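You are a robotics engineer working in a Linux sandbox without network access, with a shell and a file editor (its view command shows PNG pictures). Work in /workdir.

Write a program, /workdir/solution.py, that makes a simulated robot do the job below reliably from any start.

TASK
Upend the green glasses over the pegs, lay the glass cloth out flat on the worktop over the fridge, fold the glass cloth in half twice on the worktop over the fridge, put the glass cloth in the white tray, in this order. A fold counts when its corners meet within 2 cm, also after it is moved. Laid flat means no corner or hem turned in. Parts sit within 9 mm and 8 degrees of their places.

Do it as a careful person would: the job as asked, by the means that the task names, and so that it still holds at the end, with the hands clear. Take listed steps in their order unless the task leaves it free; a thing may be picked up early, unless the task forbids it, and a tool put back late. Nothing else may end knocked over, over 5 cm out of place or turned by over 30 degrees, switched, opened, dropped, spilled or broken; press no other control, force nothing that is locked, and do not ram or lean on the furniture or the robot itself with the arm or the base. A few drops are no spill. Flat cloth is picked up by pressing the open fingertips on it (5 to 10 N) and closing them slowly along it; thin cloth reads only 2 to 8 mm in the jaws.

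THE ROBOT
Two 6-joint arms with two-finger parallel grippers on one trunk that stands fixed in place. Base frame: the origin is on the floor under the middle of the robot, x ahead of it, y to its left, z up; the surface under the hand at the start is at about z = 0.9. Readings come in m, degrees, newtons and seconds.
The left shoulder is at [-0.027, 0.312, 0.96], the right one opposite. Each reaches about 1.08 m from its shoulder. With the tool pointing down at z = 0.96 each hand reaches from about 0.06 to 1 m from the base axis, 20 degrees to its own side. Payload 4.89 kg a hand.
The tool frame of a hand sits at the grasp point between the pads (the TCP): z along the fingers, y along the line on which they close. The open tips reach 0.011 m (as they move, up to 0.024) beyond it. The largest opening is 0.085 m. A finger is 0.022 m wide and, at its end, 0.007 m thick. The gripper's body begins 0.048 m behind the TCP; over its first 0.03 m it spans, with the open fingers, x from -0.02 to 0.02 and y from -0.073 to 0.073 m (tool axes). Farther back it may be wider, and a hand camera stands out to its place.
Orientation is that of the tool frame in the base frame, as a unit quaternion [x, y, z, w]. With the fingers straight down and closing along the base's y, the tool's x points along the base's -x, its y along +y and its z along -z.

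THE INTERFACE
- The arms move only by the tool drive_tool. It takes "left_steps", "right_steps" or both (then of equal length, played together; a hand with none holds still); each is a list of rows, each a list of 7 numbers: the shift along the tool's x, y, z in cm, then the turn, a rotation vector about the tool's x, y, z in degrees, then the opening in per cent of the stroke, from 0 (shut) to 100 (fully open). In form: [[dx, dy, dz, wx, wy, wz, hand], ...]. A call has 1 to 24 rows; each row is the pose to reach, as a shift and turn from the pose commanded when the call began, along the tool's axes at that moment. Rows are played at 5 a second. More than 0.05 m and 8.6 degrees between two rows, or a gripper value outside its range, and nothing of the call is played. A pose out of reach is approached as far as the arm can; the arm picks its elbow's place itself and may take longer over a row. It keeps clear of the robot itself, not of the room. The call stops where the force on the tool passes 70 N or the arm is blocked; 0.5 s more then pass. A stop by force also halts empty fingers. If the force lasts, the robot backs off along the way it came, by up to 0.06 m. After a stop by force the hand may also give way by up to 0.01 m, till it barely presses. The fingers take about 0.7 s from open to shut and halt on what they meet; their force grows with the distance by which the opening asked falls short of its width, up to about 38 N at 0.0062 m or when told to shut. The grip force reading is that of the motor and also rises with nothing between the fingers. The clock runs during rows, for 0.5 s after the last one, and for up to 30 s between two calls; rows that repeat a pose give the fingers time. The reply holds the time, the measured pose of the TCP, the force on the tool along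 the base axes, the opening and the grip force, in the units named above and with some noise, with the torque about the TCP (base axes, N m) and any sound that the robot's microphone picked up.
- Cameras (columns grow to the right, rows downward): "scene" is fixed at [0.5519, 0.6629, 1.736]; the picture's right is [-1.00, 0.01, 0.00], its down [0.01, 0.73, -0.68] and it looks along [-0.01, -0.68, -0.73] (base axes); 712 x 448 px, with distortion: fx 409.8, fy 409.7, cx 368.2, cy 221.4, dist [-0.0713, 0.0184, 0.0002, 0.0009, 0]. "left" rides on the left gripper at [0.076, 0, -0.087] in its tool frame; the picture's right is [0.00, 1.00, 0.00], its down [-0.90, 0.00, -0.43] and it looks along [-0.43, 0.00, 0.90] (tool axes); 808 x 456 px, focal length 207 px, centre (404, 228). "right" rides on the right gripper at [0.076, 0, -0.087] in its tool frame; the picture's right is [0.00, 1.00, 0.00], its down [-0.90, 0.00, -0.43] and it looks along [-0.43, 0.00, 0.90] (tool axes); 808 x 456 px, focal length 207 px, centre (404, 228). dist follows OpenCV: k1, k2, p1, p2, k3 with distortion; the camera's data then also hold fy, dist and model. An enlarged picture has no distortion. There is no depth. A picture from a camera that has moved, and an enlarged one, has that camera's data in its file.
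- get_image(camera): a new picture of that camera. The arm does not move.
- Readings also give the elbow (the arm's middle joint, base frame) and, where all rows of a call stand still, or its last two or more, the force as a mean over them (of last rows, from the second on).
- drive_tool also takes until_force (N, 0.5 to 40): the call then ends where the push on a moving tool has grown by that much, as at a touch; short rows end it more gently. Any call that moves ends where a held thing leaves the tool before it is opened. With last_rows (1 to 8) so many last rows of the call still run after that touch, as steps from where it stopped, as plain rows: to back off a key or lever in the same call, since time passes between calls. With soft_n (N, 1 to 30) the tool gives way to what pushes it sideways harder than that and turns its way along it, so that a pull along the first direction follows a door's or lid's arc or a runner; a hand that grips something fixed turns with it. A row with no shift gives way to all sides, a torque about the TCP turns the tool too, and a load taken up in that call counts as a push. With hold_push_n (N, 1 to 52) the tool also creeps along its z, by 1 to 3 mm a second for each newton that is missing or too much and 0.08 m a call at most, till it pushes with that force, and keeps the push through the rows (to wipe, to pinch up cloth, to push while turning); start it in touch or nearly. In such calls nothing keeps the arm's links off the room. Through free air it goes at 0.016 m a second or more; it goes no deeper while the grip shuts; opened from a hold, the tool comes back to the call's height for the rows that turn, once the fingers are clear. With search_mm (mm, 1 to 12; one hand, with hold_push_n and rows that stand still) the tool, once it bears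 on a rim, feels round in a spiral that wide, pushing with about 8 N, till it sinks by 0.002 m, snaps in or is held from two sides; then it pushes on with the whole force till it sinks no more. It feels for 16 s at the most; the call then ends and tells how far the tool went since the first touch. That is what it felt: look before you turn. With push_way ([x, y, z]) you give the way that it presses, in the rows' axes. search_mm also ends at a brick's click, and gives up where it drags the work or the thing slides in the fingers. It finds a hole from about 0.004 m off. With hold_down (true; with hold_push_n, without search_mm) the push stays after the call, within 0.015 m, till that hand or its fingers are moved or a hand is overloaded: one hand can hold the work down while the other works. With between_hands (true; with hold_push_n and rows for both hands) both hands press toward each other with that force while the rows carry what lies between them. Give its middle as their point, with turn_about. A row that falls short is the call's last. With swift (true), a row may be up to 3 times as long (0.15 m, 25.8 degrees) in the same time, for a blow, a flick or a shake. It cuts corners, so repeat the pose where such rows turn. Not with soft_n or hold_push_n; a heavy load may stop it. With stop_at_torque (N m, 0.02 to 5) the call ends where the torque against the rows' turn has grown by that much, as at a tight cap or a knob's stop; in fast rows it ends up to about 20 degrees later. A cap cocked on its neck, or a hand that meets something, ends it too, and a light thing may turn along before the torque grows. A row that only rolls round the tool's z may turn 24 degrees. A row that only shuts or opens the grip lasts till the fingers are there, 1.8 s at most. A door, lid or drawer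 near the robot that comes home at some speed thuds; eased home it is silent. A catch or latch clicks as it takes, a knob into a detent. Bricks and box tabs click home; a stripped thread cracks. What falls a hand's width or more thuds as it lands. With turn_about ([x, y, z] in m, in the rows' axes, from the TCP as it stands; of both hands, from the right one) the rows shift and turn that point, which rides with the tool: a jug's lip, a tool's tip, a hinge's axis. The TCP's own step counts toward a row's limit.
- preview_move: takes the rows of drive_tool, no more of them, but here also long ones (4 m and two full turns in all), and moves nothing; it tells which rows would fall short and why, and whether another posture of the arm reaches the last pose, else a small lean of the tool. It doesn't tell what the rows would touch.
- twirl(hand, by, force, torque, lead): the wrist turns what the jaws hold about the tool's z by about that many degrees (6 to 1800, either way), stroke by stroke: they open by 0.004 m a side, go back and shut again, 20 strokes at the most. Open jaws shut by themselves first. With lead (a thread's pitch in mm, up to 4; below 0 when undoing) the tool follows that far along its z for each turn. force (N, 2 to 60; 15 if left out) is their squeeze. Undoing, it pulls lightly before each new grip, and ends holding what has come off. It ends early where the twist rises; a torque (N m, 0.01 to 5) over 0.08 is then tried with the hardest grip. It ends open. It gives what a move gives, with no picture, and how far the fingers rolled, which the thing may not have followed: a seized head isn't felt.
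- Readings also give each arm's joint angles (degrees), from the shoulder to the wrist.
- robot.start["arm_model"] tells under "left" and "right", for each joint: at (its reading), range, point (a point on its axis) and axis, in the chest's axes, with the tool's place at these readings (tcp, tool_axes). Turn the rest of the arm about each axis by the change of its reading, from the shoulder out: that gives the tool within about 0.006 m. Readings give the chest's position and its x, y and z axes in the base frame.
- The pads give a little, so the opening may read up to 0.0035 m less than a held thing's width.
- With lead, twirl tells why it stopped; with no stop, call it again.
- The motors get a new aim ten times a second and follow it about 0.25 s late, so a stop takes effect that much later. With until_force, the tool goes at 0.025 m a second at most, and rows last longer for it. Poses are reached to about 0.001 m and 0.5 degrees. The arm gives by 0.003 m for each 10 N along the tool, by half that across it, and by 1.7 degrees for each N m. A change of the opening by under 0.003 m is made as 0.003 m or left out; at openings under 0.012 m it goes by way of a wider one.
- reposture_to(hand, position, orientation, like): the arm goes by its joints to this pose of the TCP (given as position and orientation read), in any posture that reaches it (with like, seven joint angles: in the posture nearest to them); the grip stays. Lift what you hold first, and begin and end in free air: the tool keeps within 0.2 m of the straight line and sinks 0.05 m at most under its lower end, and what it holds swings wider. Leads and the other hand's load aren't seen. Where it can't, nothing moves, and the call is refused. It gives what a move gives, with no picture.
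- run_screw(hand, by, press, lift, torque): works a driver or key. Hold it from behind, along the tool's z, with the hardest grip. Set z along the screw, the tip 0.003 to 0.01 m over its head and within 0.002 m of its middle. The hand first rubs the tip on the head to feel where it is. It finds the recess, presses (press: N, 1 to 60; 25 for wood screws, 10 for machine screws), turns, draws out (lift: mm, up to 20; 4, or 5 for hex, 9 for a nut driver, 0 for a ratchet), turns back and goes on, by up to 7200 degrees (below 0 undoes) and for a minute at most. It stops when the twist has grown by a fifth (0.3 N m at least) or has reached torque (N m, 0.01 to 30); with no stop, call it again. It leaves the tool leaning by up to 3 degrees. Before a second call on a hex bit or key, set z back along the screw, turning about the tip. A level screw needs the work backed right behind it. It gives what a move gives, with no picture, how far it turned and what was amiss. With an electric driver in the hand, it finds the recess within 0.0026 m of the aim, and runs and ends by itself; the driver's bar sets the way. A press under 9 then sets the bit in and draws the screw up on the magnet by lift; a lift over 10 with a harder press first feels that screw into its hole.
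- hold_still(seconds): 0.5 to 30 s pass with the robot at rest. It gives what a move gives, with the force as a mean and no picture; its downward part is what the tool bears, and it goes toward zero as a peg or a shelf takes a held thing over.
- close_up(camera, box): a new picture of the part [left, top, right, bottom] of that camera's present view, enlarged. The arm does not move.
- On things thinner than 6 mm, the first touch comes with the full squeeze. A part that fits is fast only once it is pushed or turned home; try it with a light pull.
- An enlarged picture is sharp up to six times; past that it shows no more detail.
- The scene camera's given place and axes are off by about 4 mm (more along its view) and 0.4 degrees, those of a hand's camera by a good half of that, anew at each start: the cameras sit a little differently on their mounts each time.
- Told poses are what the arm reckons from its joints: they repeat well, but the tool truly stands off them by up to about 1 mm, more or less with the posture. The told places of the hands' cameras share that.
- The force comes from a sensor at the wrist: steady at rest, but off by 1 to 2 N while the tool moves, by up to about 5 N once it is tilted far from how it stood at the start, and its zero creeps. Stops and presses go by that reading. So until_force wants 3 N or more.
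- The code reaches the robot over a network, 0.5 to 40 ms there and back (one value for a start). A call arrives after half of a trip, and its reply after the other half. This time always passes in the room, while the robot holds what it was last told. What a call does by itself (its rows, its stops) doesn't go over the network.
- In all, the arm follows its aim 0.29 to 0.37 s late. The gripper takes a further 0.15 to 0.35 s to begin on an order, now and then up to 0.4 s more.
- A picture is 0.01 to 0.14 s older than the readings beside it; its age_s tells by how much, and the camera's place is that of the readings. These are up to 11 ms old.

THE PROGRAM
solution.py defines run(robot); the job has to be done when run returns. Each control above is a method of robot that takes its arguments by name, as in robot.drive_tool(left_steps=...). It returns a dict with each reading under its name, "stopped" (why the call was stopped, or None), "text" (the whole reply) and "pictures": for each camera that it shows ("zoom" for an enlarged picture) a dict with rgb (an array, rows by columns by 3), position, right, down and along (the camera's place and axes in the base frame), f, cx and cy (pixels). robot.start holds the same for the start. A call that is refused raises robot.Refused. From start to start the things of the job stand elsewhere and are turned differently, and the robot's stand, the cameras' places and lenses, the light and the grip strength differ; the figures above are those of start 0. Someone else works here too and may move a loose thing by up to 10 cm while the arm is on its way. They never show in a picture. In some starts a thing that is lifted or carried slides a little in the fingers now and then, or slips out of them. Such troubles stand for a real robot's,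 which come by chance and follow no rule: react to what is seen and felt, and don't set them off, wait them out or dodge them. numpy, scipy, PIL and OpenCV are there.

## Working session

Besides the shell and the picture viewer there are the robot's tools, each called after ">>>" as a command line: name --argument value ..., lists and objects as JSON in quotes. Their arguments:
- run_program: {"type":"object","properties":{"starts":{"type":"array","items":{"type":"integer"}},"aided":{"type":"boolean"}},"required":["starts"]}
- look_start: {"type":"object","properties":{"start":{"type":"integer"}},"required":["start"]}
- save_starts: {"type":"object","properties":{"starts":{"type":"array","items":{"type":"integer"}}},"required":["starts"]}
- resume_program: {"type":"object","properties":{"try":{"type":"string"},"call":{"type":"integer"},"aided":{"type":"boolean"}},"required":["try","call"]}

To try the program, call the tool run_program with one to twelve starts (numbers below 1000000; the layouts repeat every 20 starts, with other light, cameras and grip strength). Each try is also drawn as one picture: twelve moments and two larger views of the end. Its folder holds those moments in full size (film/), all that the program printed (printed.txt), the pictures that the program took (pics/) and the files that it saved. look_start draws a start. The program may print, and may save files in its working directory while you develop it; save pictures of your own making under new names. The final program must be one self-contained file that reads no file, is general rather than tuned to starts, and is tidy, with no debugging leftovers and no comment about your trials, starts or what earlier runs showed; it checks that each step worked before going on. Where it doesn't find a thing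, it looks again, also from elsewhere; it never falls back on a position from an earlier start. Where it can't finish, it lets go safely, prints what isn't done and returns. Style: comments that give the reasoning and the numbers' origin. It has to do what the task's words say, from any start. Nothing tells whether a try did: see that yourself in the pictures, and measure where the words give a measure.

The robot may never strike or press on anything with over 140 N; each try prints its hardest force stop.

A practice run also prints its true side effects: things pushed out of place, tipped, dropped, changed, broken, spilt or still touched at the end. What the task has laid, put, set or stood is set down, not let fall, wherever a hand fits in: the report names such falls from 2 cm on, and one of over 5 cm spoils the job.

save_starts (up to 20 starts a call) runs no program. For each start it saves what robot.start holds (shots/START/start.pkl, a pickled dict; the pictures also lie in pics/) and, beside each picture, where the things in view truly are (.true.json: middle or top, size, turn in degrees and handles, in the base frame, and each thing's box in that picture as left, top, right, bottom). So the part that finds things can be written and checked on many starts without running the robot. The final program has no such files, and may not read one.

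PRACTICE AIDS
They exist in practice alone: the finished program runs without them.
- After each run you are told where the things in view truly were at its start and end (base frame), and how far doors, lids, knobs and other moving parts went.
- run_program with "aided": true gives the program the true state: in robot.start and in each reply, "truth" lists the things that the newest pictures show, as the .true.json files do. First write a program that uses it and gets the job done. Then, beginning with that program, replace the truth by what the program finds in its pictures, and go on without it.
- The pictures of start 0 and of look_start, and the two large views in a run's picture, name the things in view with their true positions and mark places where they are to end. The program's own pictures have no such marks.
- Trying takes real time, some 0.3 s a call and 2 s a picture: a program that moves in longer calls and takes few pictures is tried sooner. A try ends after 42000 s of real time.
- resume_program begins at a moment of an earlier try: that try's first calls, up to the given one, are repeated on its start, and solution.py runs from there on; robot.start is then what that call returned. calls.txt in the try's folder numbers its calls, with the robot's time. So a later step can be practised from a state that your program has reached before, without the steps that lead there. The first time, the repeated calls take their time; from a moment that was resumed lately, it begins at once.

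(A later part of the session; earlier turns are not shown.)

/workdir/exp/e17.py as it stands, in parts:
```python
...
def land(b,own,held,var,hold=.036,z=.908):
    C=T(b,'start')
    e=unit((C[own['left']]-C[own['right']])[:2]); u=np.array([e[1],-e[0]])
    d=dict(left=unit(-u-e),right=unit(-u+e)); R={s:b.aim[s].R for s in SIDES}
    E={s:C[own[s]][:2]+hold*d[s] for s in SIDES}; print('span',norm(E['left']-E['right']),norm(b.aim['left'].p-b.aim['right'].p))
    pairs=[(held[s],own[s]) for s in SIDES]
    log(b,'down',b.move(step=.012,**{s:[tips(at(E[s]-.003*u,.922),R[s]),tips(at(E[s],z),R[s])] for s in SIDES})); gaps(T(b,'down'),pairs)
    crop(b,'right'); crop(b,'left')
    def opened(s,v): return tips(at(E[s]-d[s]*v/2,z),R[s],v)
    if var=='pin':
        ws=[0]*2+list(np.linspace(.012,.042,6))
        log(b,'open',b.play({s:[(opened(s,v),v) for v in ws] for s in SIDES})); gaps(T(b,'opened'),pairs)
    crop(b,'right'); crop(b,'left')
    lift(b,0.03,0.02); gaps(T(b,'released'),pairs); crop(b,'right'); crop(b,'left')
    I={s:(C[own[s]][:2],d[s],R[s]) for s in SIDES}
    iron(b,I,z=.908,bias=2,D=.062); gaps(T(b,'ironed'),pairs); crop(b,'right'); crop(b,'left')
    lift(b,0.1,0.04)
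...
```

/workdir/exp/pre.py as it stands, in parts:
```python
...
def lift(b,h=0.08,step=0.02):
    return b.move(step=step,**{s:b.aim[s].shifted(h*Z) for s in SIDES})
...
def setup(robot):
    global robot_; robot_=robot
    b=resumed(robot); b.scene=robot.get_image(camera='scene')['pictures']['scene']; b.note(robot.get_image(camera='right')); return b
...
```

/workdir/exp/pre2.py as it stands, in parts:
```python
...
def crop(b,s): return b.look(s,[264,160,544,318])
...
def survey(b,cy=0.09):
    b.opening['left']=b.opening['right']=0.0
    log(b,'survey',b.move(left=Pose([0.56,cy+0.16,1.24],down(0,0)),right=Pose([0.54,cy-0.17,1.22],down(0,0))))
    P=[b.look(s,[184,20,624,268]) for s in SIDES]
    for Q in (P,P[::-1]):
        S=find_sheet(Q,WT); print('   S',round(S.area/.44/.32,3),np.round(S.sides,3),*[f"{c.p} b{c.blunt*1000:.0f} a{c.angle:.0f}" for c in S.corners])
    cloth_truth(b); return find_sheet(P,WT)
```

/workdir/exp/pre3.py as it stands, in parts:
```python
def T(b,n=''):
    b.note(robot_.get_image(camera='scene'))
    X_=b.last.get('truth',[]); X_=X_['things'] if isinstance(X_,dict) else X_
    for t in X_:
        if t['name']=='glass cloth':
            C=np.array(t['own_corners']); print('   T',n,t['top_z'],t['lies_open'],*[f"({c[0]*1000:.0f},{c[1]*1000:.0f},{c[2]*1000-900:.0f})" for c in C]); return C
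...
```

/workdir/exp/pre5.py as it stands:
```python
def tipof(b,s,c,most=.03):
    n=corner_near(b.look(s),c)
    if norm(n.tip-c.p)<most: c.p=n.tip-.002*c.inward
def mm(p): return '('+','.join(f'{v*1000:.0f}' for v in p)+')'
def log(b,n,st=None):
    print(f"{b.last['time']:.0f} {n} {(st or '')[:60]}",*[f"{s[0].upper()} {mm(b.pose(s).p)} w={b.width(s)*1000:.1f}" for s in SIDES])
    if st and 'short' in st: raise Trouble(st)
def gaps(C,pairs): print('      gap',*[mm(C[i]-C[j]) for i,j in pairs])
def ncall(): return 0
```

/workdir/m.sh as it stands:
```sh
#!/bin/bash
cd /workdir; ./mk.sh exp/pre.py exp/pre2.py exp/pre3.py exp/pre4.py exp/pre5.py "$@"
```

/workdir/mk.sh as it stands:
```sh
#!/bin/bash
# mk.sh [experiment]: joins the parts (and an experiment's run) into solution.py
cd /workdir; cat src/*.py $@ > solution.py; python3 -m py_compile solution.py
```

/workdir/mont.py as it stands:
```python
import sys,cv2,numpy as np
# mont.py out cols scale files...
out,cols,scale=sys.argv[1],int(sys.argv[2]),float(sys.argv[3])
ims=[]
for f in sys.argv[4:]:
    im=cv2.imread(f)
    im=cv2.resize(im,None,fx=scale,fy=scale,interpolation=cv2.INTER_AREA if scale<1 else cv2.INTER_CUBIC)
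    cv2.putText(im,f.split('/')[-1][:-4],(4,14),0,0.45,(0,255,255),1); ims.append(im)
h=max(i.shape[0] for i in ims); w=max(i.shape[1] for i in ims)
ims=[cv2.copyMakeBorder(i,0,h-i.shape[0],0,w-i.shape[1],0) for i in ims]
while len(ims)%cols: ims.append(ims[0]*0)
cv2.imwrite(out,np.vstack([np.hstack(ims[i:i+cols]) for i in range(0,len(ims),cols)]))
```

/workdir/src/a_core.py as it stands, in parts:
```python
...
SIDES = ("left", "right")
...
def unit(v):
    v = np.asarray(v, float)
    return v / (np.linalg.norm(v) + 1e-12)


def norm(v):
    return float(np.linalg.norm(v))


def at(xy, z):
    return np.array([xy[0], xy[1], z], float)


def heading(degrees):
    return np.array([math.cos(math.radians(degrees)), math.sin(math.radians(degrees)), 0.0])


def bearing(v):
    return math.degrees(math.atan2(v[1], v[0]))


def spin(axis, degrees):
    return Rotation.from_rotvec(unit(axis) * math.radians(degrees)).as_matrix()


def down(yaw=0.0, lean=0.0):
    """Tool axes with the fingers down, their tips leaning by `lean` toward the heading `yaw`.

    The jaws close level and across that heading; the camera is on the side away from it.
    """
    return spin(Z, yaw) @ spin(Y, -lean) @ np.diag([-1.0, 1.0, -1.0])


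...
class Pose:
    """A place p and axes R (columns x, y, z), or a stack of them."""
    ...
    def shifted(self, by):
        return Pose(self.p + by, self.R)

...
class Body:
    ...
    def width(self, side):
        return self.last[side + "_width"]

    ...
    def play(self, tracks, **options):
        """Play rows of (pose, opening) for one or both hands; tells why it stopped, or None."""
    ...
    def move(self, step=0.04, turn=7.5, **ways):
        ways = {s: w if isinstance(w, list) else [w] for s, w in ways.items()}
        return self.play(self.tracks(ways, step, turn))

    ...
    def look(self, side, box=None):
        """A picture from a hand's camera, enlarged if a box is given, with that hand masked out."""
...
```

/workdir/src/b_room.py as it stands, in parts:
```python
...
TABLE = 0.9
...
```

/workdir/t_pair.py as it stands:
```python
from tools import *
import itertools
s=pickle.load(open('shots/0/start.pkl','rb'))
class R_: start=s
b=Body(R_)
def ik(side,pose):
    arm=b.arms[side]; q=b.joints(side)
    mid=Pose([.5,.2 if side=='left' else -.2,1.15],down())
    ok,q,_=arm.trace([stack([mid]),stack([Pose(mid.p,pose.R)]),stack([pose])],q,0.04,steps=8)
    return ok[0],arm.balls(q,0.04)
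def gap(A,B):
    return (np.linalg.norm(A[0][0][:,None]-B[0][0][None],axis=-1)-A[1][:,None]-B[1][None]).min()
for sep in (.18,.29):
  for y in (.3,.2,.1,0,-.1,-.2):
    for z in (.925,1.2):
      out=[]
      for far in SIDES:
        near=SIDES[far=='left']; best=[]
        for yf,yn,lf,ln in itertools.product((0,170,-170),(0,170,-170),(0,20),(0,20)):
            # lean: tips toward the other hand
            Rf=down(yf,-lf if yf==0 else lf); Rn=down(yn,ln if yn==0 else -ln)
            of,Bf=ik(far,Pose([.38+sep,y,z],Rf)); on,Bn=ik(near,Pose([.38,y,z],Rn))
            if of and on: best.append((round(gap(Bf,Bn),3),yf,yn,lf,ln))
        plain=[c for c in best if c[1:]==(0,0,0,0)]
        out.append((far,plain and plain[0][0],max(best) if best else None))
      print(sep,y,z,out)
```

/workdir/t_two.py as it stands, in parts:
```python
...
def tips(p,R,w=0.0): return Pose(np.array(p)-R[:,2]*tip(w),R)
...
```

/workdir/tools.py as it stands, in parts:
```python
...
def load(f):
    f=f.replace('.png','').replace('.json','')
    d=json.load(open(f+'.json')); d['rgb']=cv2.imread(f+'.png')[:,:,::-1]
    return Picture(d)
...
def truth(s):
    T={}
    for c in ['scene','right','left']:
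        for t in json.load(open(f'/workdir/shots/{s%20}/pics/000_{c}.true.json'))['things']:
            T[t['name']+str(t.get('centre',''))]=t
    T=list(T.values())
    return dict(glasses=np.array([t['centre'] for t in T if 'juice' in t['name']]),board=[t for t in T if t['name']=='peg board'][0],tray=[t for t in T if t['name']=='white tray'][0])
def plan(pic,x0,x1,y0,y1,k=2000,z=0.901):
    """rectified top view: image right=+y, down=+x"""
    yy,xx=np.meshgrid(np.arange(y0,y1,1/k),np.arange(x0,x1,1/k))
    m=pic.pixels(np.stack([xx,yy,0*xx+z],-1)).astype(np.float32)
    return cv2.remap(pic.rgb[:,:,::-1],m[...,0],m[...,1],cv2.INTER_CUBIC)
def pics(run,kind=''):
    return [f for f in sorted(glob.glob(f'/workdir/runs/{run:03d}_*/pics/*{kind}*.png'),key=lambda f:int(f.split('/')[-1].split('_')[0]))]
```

View /workdir/v/a.png

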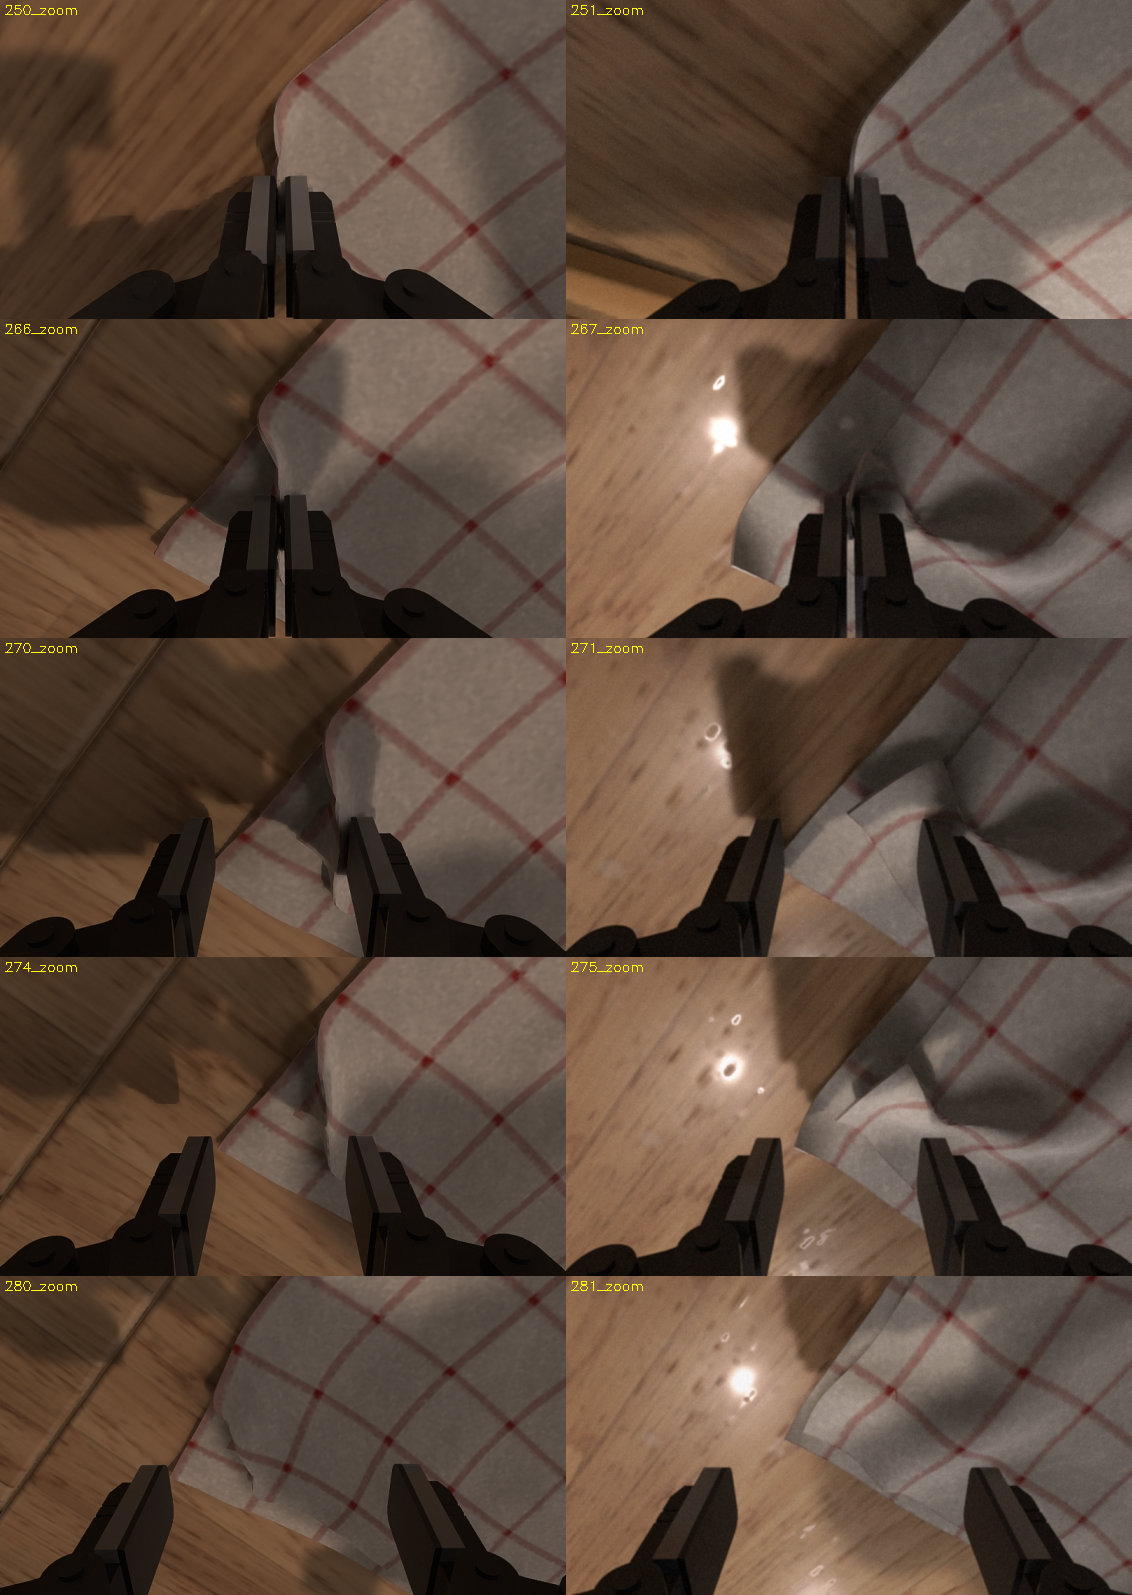

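```bash
cd /workdir
cat > exp/e18.py <<'EOF'
def fin(b,G,zp=.906,push=7):
    """G: side -> (xy, R, w)"""
    for s,g in G.items(): b.opening[s]=g[2]
    def pose(s,v): return tips(at(G[s][0],zp),G[s][1],v)
    b.move(**{s:[pose(s,G[s][2]).shifted(.02*Z),pose(s,G[s][2])] for s in G})
    log(b,'pinch',b.play({s:[(pose(s,v),v) for v in [G[s][2]]*4+list(np.linspace(G[s][2],.012,10)[1:])+[0,0]] for s in G},hold_push_n=push))
    return min(b.width(s) for s in G)>.0008
def rfold(b,S,idx,own,L,u,goal,lean,ss,ws,K=.02,zp=.906):
    src={s:S.corners[i] for s,i in idx.items()}
    e=unit(src['left'].p-src['right'].p); n=np.array([-e[1],e[0]]); n*=np.sign(n@(np.array(S.middle)-src['left'].p))
    d=dict(left=unit(n-e),right=unit(n+e))
    R={s:down(bearing(d[s]),lean[s]) for s in SIDES}
    for s in SIDES: b.opening[s]=ws[s]
    log(b,'hover',b.move(**{s:[tips(at(src[s].p+.03*d[s],1.08),R[s]),tips(at(src[s].p+.03*d[s],1.0),R[s])] for s in SIDES}))
    for s in SIDES: tipof(b,s,src[s])
    G={s:(src[s].p+ss[s]*d[s],R[s],ws[s]) for s in SIDES}
    ok=fin(b,G,zp); T(b,'pinched')
    crop(b,'right'); crop(b,'left')
    if not ok: return False
    pl,pr=G['left'][0],G['right'][0]; mid=(pl+pr)/2; half=norm(pl-pr)/2; a0=bearing(e); h=.018; H=L-h
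    a1=a0+((bearing(u)-bearing(-n)+180)%360-180); print('turn',a1-a0,half)
    def put(p,h,a=a1): return {s:tips(at(p,TABLE+h)+k*half*heading(a),spin(Z,a-a0)@R[s]) for s,k in (('left',1),('right',-1))}
    def go(L_,step=0.03): return b.move(step=step,**{s:[w_[s] for w_ in L_] for s in SIDES})
    u=np.array(u,float); goal=np.array(goal,float)
    c=(np.array(S.middle)+mid)/2
    log(b,'up',go([put(mid,.04,a0),put(c,H*.45,a0),put((c+goal)/2,H*.7,(a0+a1)/2),put(goal+.03*u,H*.9),put(goal+.05*u,H+.03)])); T(b,'hang')
    crop(b,'right'); crop(b,'left')
    log(b,'lower',go([put(goal-.02*u,H-.03),put(goal-(L/2+.035)*u,H-L/2-.015)],0.025)); C=T(b,'laid')
    for s in SIDES: b.look(s)
    def ret(back,hh):
        a=bearing(C[own['left']]-C[own['right']]); m=(C[own['left']]+C[own['right']])[:2]/2; u1=(spin(Z,a-a1)@at(u,0))[:2]
        return {s:tips(at(m-(h+back)*u1,TABLE+hh)+k*half*heading(a),spin(Z,a-a0)@R[s]) for s,k in (('left',1),('right',-1))}
    top=L/2-h-K/2
    log(b,'return',go([ret(top,top+K),ret(.04,.04+K)],.02)); C=T(b,'near')
    for s in SIDES: b.look(s)
    return True
def land(b,own,held,ss,z=.908):
    C=T(b,'start')
    e=unit((C[own['left']]-C[own['right']])[:2]); u=np.array([-e[1],e[0]])
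    d=dict(left=unit(-u-e),right=unit(-u+e)); R={s:b.aim[s].R for s in SIDES}
    E={s:C[own[s]][:2]+ss[s]*d[s] for s in SIDES}; print('span',norm(E['left']-E['right']),norm(b.aim['left'].p-b.aim['right'].p))
    pairs=[(held[s],own[s]) for s in SIDES]
    log(b,'down',b.move(step=.012,**{s:[tips(at(E[s]-.003*u,.922),R[s]),tips(at(E[s],z),R[s])] for s in SIDES})); gaps(T(b,'down'),pairs)
    crop(b,'right'); crop(b,'left')
    ws=list(np.linspace(.012,.05,6))
    log(b,'open',b.play({s:[(tips(at(E[s],z),R[s],v),v) for v in ws] for s in SIDES})); gaps(T(b,'opened'),pairs)
    lift(b,0.03,0.02); gaps(T(b,'released'),pairs); crop(b,'right'); crop(b,'left')
    for s in SIDES: b.opening[s]=.012
    b.move(**{s:[tips(at(E[s],.95),R[s]),tips(at(E[s],.95),R[s]),tips(at(E[s],.91),R[s])] for s in SIDES})
    log(b,'pat',b.play({s:[(tips(at(E[s],.91),R[s],v),v) for v in [.012]*4+list(np.linspace(.012,.05,6))] for s in SIDES},hold_push_n=4))
    lift(b,0.03,0.02); gaps(T(b,'patted'),pairs); crop(b,'right'); crop(b,'left')
    lift(b,0.1,0.04)
def run(robot):
    b=setup(robot)
    S=survey(b)
    b.move(right=Pose([0.68,-0.12,1.15],down(60)))
    b.move(left=Pose([0.42,0.0,1.15],down(20)))
    ss=dict(left=.024,right=.032)
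    if not rfold(b,S,dict(left=1,right=2),dict(left=0,right=3),.44,(-1,0),(.39,.03),dict(left=0,right=0),ss,dict(left=.064,right=.064)): return
    land(b,dict(left=0,right=3),dict(left=1,right=2),ss)
    S=survey(b,0.03)
EOF
./m.sh exp/e18.py
```

```text
(no output)
```

>>> resume_program --try "013_start0" --call 193 --aided true

```text
start 0: the program ran to its end; ended at 415 s after 49 calls; force stops 0; side effects: none; picture: runs/029_start0/film.png
truly, at the start (base frame, m): peg board middle [0.861, -0.254, 0.947], turned -72.0 degrees; green juice glass middle [0.638, -0.128, 0.97], turned -93.0 degrees; green juice glass middle [0.671, -0.285, 0.97], turned -112.0 degrees; green juice glass middle [0.689, -0.37, 0.97], turned -83.0 degrees; green juice glass middle [0.68, -0.442, 0.97], turned -90.0 degrees; green juice glass middle [0.675, -0.522, 0.97], turned -99.0 degrees; glass cloth middle [0.473, -0.271, 0.916], its own corners [[0.364, -0.347, 0.901], [0.594, -0.361, 0.903], [0.588, -0.199, 0.901], [0.357, -0.215, 0.901]], 28% lying open; worktop over the fridge top [0.57, 0.06, 0.9], turned -90.0 degrees; cloth tray top [0.454, -0.483, 0.904], turned -1.0 degrees; white tray middle [0.454, -0.483, 0.915], turned -1.0 degrees
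truly, at the end (base frame, m): peg board middle [0.86, -0.254, 0.947], turned -72.0 degrees; green juice glass middle [0.817, -0.118, 0.986], turned -147.0 degrees; green juice glass middle [0.838, -0.186, 0.986], turned -127.0 degrees; green juice glass middle [0.904, -0.384, 0.986], turned -27.0 degrees; green juice glass middle [0.883, -0.32, 0.986], turned 140.0 degrees; green juice glass middle [0.862, -0.252, 0.986], turned 161.0 degrees; glass cloth middle [0.509, 0.019, 0.904], its own corners [[0.387, 0.161, 0.903], [0.397, 0.158, 0.904], [0.421, -0.119, 0.922], [0.427, -0.132, 0.916]], 49% lying open; worktop over the fridge top [0.57, 0.06, 0.9], turned -90.0 degrees; cloth tray top [0.454, -0.483, 0.904], turned -1.0 degrees; small wine glass middle [0.62, 0.495, 0.976], turned -90.0 degrees; teaspoon middle [0.65, 0.415, 0.907], turned -4.0 degrees; kitchen scale tare button middle [0.864, 0.205, 0.919], slid to -0.0 (shut 0.0, open 0.002)
truly, parts that move: kitchen scale tare button slides from 0 (shut) to 2 (open) mm: -0 at the start, -0 to -0 on the way, -0 at the end; fridge wall switch turns from 0 (shut) to 14 (open) degrees: -0 at the start, -0 to -0 on the way, -0 at the end; kettle switch turns from 0 (shut) to 14 (open) degrees: 0 at the start, 0 to 0 on the way, 0 at the end
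363 survey  L (561,251,1240) w=0.0 R (541,-81,1219) w=0.0
   S 0.956 [0.43  0.312 0.437 0.31 ] [0.416 0.321] b1 a89 [ 0.411 -0.109] b3 a99 [ 0.722 -0.129] b0 a85 [0.726 0.308] b8 a90
   S 0.947 [0.434 0.308 0.432 0.314] [0.413 0.323] b4 a80 [ 0.415 -0.111] b2 a99 [ 0.722 -0.127] b-1 a90 [0.727 0.305] b7 a90
   T 0.91 0.99 [0.415, 0.318, 0.901] [0.42, -0.112, 0.901] [0.725, -0.12, 0.907] [0.723, 0.305, 0.901]
372 hover  L (437,-88,1024) w=64.4 R (703,-107,1023) w=64.4
384 pinch  L (442,-99,925) w=3.1 R (706,-98,926) w=9.4
   T pinched 0.927 0.89 (407,295,1) (435,-105,3) (710,-99,27) (715,293,1)
turn -86.27962066905133 0.13417123834287223
390 up  L (340,162,1373) w=2.7 R (337,-102,1371) w=3.1
   T hang 1.375 0.09 (331,160,41) (332,170,451) (326,-111,475) (307,-90,71)
395 lower  L (644,164,1107) w=2.7 R (644,-103,1108) w=3.1
   T laid 1.112 0.59 (400,158,6) (636,170,185) (633,-111,212) (441,-140,17)
398 return  L (459,149,981) w=2.7 R (496,-115,981) w=3.1
   T near 0.985 0.5 (399,158,5) (450,155,59) (485,-125,85) (441,-141,17)
   T start 0.985 0.5 (399,158,5) (449,155,59) (485,-125,85) (441,-141,17)
span 0.26239842687473197 0.2683424766857444
401 down  L (416,143,929) w=2.7 R (461,-115,929) w=3.1
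   T down 0.933 0.48 (390,152,8) (408,149,7) (450,-125,33) (444,-140,17)
      gap (18,-3,-1) (6,15,16)
404 open  L (416,144,926) w=49.5 R (461,-115,925) w=50.3
   T opened 0.931 0.48 (387,155,4) (405,150,3) (437,-123,27) (442,-142,16)
      gap (18,-5,-1) (-5,19,11)
   T released 0.931 0.48 (387,155,4) (405,150,3) (438,-126,26) (442,-142,16)
      gap (18,-5,-1) (-4,16,10)
410 pat  L (417,144,923) w=50.3 R (461,-115,925) w=49.9
   T patted 0.93 0.49 (387,161,3) (397,158,4) (421,-118,22) (427,-132,16)
      gap (10,-3,1) (-6,14,6)
415 survey  L (560,191,1237) w=0.0 R (539,-139,1219) w=0.0
   S 0.47 [0.298 0.203 0.327 0.219] [0.382 0.155] b2 a96 [ 0.417 -0.141] b5 a92 [ 0.62  -0.147] b-1 a80 [0.6   0.179] b1 a91
   S 0.465 [0.299 0.201 0.318 0.216] [0.386 0.153] b2 a95 [ 0.422 -0.144] b9 a92 [ 0.623 -0.143] b-1 a88 [0.6   0.175] b-1 a92
   T 0.93 0.49 [0.387, 0.161, 0.903] [0.397, 0.158, 0.904] [0.421, -0.119, 0.922] [0.427, -0.132, 0.916]
```

```bash
cd /workdir && python3 - <<'EOF'
from tools import *
import subprocess
P=pics(29,'zoom'); print([p.split('/')[-1] for p in P])
subprocess.run(['python3','mont.py','v/a.png','2','0.7']+P[-12:-2])
EOF
```

```text
['235_zoom.png', '239_zoom.png', '240_zoom.png', '250_zoom.png', '251_zoom.png', '255_zoom.png', '256_zoom.png', '268_zoom.png', '269_zoom.png', '274_zoom.png', '275_zoom.png', '280_zoom.png', '281_zoom.png', '284_zoom.png', '285_zoom.png']
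```

View /workdir/v/a.png

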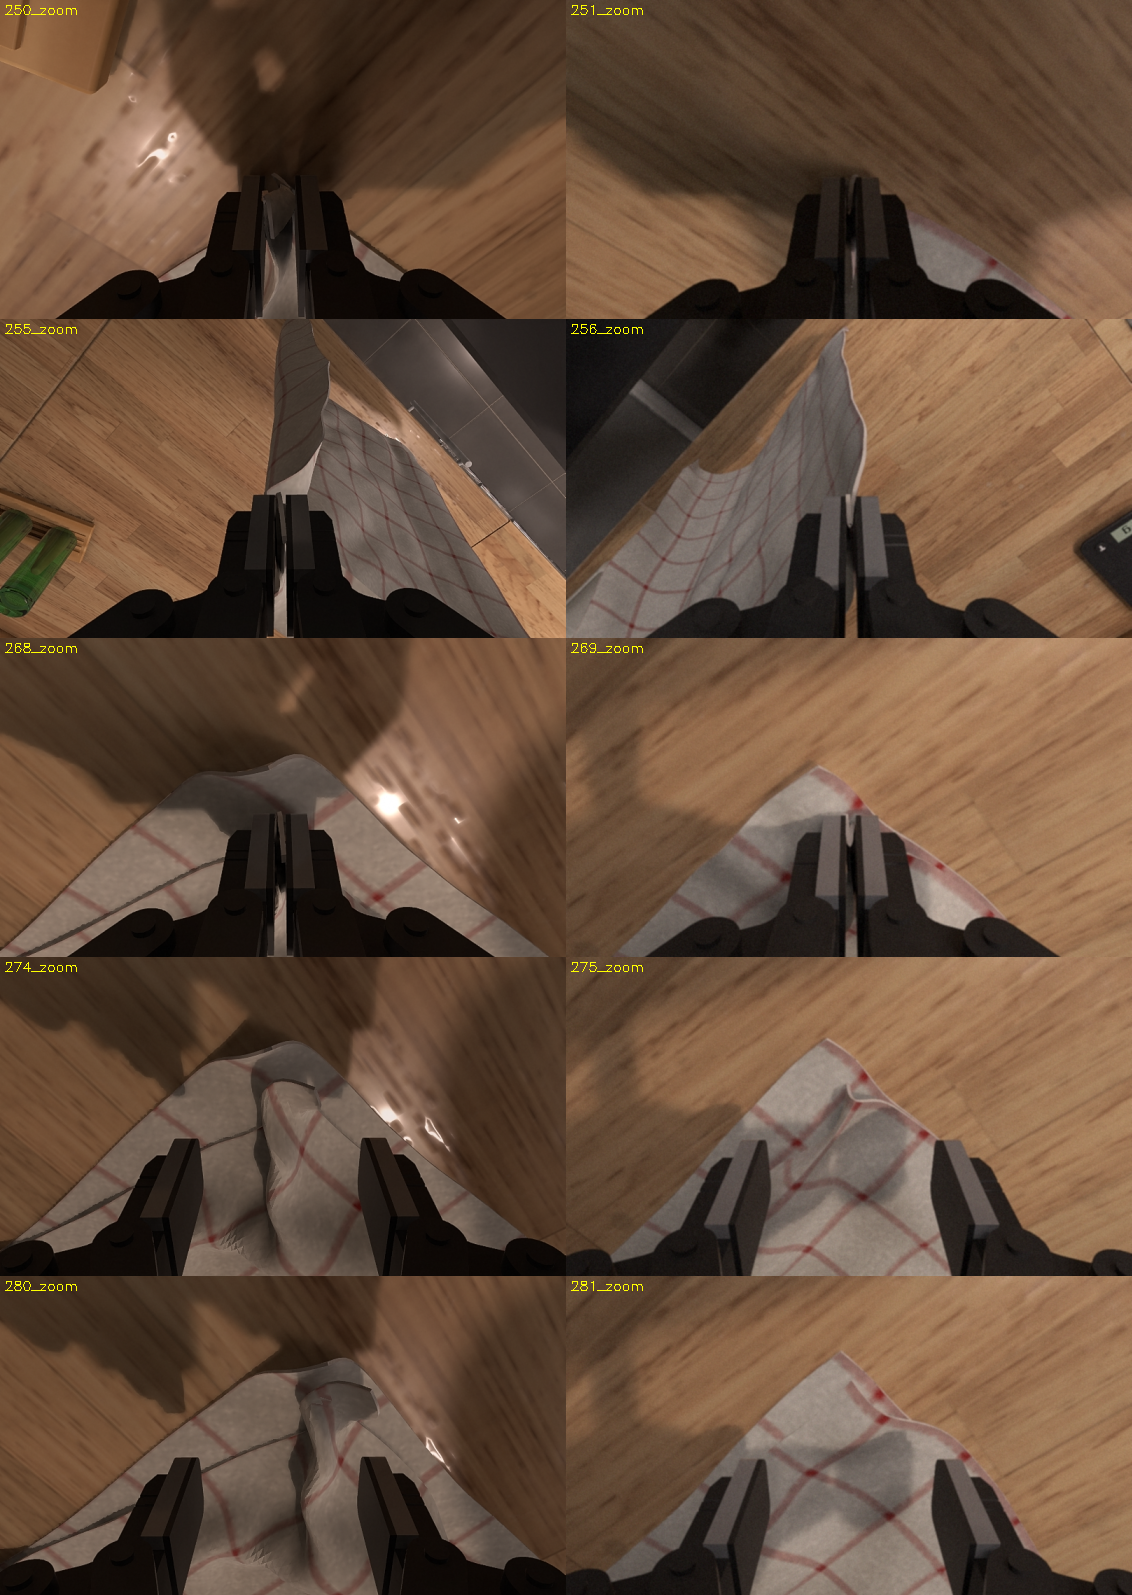

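```bash
cd /workdir
sed -n 145,175p runs/009_start0/calls.txt | tr '\n' ';'; python3 - <<'EOF'
from tools import *
P=pics(9); print([p.split('/')[-1] for p in P][-14:])
ims=[]
for s in (0,5,11):
    p=load(f'shots/{s}/pics/000_right'); ims.append(plan(p,.31,.66,-.42,-.12,1500))
cv2.imwrite('v/a.png',np.hstack(ims))
for s in range(20):
    for t in json.load(open(f'shots/{s}/pics/000_scene.true.json'))['things']:
        if t['name']=='glass cloth': print(s,t['own_corners'],t['lies_open'])
EOF
```

```text
145 273.5 s drive_tool;146 275.5 s drive_tool;147 275.5 s get_image;148 275.6 s close_up;149 275.6 s get_image;150 277.5 s drive_tool;151 280.7 s drive_tool;152 280.7 s close_up;153 284.0 s drive_tool;154 286.2 s drive_tool;155 290.6 s drive_tool;156 290.6 s get_image;157 293.7 s drive_tool;158 293.7 s get_image;159 295.8 s drive_tool;160 299.8 s drive_tool;161 299.8 s get_image;162 305.3 s drive_tool;163 306.1 s drive_tool;164 307.1 s drive_tool;165 310.3 s drive_tool;166 311.3 s hold_still;167 311.3 s get_image;168 316.8 s drive_tool;169 316.8 s get_image;170 318.7 s drive_tool;171 320.3 s drive_tool;172 322.9 s drive_tool;173 322.9 s close_up;174 322.9 s get_image;['185_zoom.png', '190_left.png', '192_right.png', '195_right.png', '202_scene.png', '204_left.png', '208_zoom.png', '209_scene.png']
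0 [[0.364, -0.347, 0.901], [0.594, -0.361, 0.903], [0.588, -0.199, 0.901], [0.357, -0.215, 0.901]] 0.28
1 [[0.364, -0.347, 0.901], [0.594, -0.361, 0.903], [0.588, -0.199, 0.901], [0.357, -0.215, 0.901]] 0.28
2 [[0.364, -0.347, 0.901], [0.594, -0.361, 0.903], [0.588, -0.199, 0.901], [0.357, -0.215, 0.901]] 0.28
3 [[0.364, -0.347, 0.901], [0.594, -0.361, 0.903], [0.588, -0.199, 0.901], [0.357, -0.215, 0.901]] 0.28
4 [[0.364, -0.347, 0.901], [0.594, -0.361, 0.903], [0.588, -0.199, 0.901], [0.357, -0.215, 0.901]] 0.28
5 [[0.364, -0.347, 0.901], [0.594, -0.36, 0.903], [0.588, -0.198, 0.901], [0.357, -0.215, 0.901]] 0.28
6 [[0.364, -0.347, 0.901], [0.594, -0.36, 0.903], [0.588, -0.198, 0.901], [0.357, -0.215, 0.901]] 0.28
7 [[0.364, -0.347, 0.901], [0.594, -0.361, 0.903], [0.588, -0.199, 0.901], [0.357, -0.215, 0.901]] 0.28
8 [[0.364, -0.347, 0.901], [0.594, -0.361, 0.903], [0.588, -0.199, 0.901], [0.357, -0.215, 0.901]] 0.28
9 [[0.364, -0.347, 0.901], [0.594, -0.361, 0.903], [0.588, -0.199, 0.901], [0.357, -0.215, 0.901]] 0.28
10 [[0.364, -0.347, 0.901], [0.594, -0.36, 0.903], [0.588, -0.198, 0.901], [0.357, -0.215, 0.901]] 0.28
11 [[0.364, -0.347, 0.901], [0.594, -0.36, 0.903], [0.588, -0.198, 0.901], [0.357, -0.215, 0.901]] 0.28
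12 [[0.364, -0.347, 0.901], [0.594, -0.36, 0.903], [0.588, -0.198, 0.901], [0.357, -0.215, 0.901]] 0.28
13 [[0.364, -0.347, 0.901], [0.594, -0.361, 0.903], [0.588, -0.199, 0.901], [0.357, -0.215, 0.901]] 0.28
14 [[0.364, -0.347, 0.901], [0.594, -0.361, 0.903], [0.588, -0.199, 0.901], [0.357, -0.215, 0.901]] 0.28
15 [[0.364, -0.347, 0.901], [0.594, -0.36, 0.903], [0.588, -0.198, 0.901], [0.357, -0.215, 0.901]] 0.28
16 [[0.364, -0.347, 0.901], [0.594, -0.361, 0.903], [0.588, -0.199, 0.901], [0.357, -0.215, 0.901]] 0.28
17 [[0.364, -0.347, 0.901], [0.594, -0.361, 0.903], [0.588, -0.199, 0.901], [0.357, -0.215, 0.901]] 0.28
18 [[0.364, -0.347, 0.901], [0.594, -0.361, 0.903], [0.588, -0.199, 0.901], [0.357, -0.215, 0.901]] 0.28
19 [[0.364, -0.347, 0.901], [0.594, -0.361, 0.903], [0.588, -0.199, 0.901], [0.357, -0.215, 0.901]] 0.28
```

View /workdir/v/a.png

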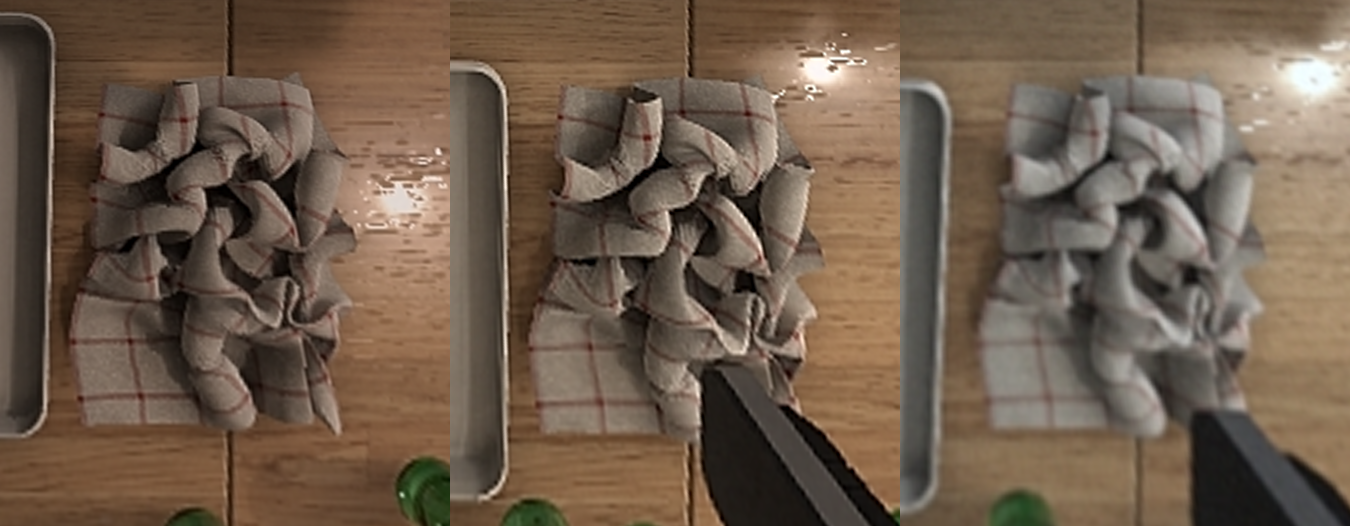

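```bash
cd /workdir && cat > t_free.py <<'EOF'
from tools import *
for s in range(20):
    T=truth(s); B=T['board']; c=np.array(B['centre'][:2]); a=B['yaw'] if 'yaw' in B else B[[k for k in B if 'turn' in k][0]]
    u=heading(a)[:2]; v=np.array([-u[1],u[0]])
    K=[c+i*.18*u+j*.04*v for i in(-1,1) for j in(-1,1)]
    print(s,c,a,'corners',[tuple(np.round(k,3).tolist()) for k in K if k[1]>-.3],'tray',T['tray']['centre'][:2])
EOF
python3 t_free.py; sed -n 1,12p t_pair.py > t_p2.py; cat >> t_p2.py <<'EOF'
def tipsp(p,R): return Pose(np.array(p)-R[:,2]*.024,R)
def test(n,L,R):
    ol,Bl=ik('left',L); orr,Br=ik('right',R); print(n,ol,orr,round(gap(Bl,Br),3))
for y in (.26,.3):
  test(f'pick1 {y}',tipsp([.645,y,.9],down(-135)),tipsp([.365,y,.9],down(-45)))
  test(f'pick1 up',tipsp([.645,y,1.05],down(-135)),tipsp([.365,y,1.05],down(-45)))
test('hang1',tipsp([.33,.1,1.35],down(-45)),tipsp([.33,-.19,1.35],down(45)))
for y,z in ((.1,.9),(.1,1.0),(.05,1.23),(-.15,1.05),(0,.9)):
  for ll,lr in ((0,0),(20,0),(30,0),(20,15),(30,15),(30,-10)):
    test(f'fold2 {y} {z} lean {ll} {lr}',tipsp([.367,y,z],down(-45,ll)),tipsp([.553,y,z],down(-135,lr)))
for l in (0,-15,15): test(f'first {l}',tipsp([.381,-.33,.9],down(45,l)),tipsp([.65,-.45,1.2],down(90)))
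for x in(.68,.72,.75):
  for l in (0,15,30): test(f'hang0 {x} {l}',tipsp([x,.265,1.25],spin(Y,-l)@down(-45)),tipsp([x,-.145,1.25],spin(Y,-l)@down(45)))
EOF
python3 t_p2.py
```

```text
0 [ 0.861 -0.254] -72.0 corners [(0.767, -0.095), (0.843, -0.07)] tray [0.454, -0.483]
1 [ 0.844 -0.355] -86.0 corners [(0.792, -0.178), (0.871, -0.173)] tray [0.477, -0.482]
2 [ 0.879 -0.278] -88.0 corners [(0.833, -0.1), (0.913, -0.097)] tray [0.485, -0.486]
3 [ 0.872 -0.247] -78.0 corners [(0.795, -0.079), (0.874, -0.063)] tray [0.494, -0.49]
4 [ 0.8   -0.303] -80.0 corners [(0.729, -0.133), (0.808, -0.119)] tray [0.488, -0.484]
5 [ 0.778 -0.285] -85.0 corners [(0.722, -0.109), (0.802, -0.102)] tray [0.481, -0.485]
6 [ 0.842 -0.25 ] -95.0 corners [(0.818, -0.067), (0.898, -0.074)] tray [0.48, -0.478]
7 [ 0.789 -0.341] -89.0 corners [(0.746, -0.162), (0.826, -0.16)] tray [0.496, -0.486]
8 [ 0.878 -0.253] -71.0 corners [(0.782, -0.096), (0.857, -0.07)] tray [0.484, -0.485]
9 [ 0.872 -0.307] -106.0 corners [(0.883, -0.123), (0.96, -0.145)] tray [0.48, -0.494]
10 [ 0.865 -0.294] -70.0 corners [(0.766, -0.139), (0.841, -0.111)] tray [0.471, -0.481]
11 [ 0.834 -0.344] -92.0 corners [(0.8, -0.163), (0.88, -0.166)] tray [0.491, -0.493]
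12 [ 0.829 -0.344] -73.0 corners [(0.738, -0.184), (0.815, -0.16)] tray [0.49, -0.482]
13 [ 0.845 -0.29 ] -100.0 corners [(0.837, -0.106), (0.916, -0.12)] tray [0.484, -0.489]
14 [ 0.769 -0.394] -92.0 corners [(0.735, -0.213), (0.815, -0.216)] tray [0.49, -0.488]
15 [ 0.806 -0.375] -89.0 corners [(0.763, -0.196), (0.843, -0.194)] tray [0.464, -0.485]
16 [ 0.807 -0.375] -86.0 corners [(0.755, -0.198), (0.834, -0.193)] tray [0.448, -0.496]
17 [ 0.845 -0.304] -81.0 corners [(0.777, -0.132), (0.856, -0.12)] tray [0.464, -0.495]
18 [ 0.769 -0.329] -91.0 corners [(0.732, -0.148), (0.812, -0.15)] tray [0.482, -0.49]
19 [ 0.812 -0.369] -81.0 corners [(0.744, -0.197), (0.823, -0.185)] tray [0.461, -0.49]
pick1 0.26 True True 0.067
pick1 up True True 0.057
pick1 0.3 True True 0.051
pick1 up True True 0.04
hang1 True True 0.177
fold2 0.1 0.9 lean 0 0 True False 0.018
fold2 0.1 0.9 lean 20 0 True False 0.098
fold2 0.1 0.9 lean 30 0 True False 0.11
fold2 0.1 0.9 lean 20 15 True False 0.113
fold2 0.1 0.9 lean 30 15 True False 0.125
fold2 0.1 0.9 lean 30 -10 True False 0.102
fold2 0.1 1.0 lean 0 0 True False 0.018
fold2 0.1 1.0 lean 20 0 True False 0.098
fold2 0.1 1.0 lean 30 0 True False 0.11
fold2 0.1 1.0 lean 20 15 True False 0.113
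fold2 0.1 1.0 lean 30 15 True False 0.125
fold2 0.1 1.0 lean 30 -10 True False 0.102
fold2 0.05 1.23 lean 0 0 True False 0.013
fold2 0.05 1.23 lean 20 0 True False 0.095
fold2 0.05 1.23 lean 30 0 True False 0.11
fold2 0.05 1.23 lean 20 15 True False 0.096
fold2 0.05 1.23 lean 30 15 True False 0.105
fold2 0.05 1.23 lean 30 -10 True True 0.098
fold2 -0.15 1.05 lean 0 0 True True -0.009
fold2 -0.15 1.05 lean 20 0 True True 0.071
fold2 -0.15 1.05 lean 30 0 True True 0.1
fold2 -0.15 1.05 lean 20 15 True True 0.109
fold2 -0.15 1.05 lean 30 15 True True 0.125
fold2 -0.15 1.05 lean 30 -10 True True 0.079
fold2 0 0.9 lean 0 0 True True 0.007
fold2 0 0.9 lean 20 0 True True 0.089
fold2 0 0.9 lean 30 0 True True 0.11
fold2 0 0.9 lean 20 15 True True 0.113
fold2 0 0.9 lean 30 15 True True 0.125
fold2 0 0.9 lean 30 -10 True True 0.093
first 0 True True 0.185
first -15 True True 0.2
first 15 True True 0.147
hang0 0.68 0 True True 0.297
hang0 0.68 15 True True 0.297
hang0 0.68 30 True True 0.298
hang0 0.72 0 True False 0.298
hang0 0.72 15 True True 0.297
hang0 0.72 30 True True 0.297
hang0 0.75 0 False False 0.304
hang0 0.75 15 True True 0.297
hang0 0.75 30 True True 0.297
```

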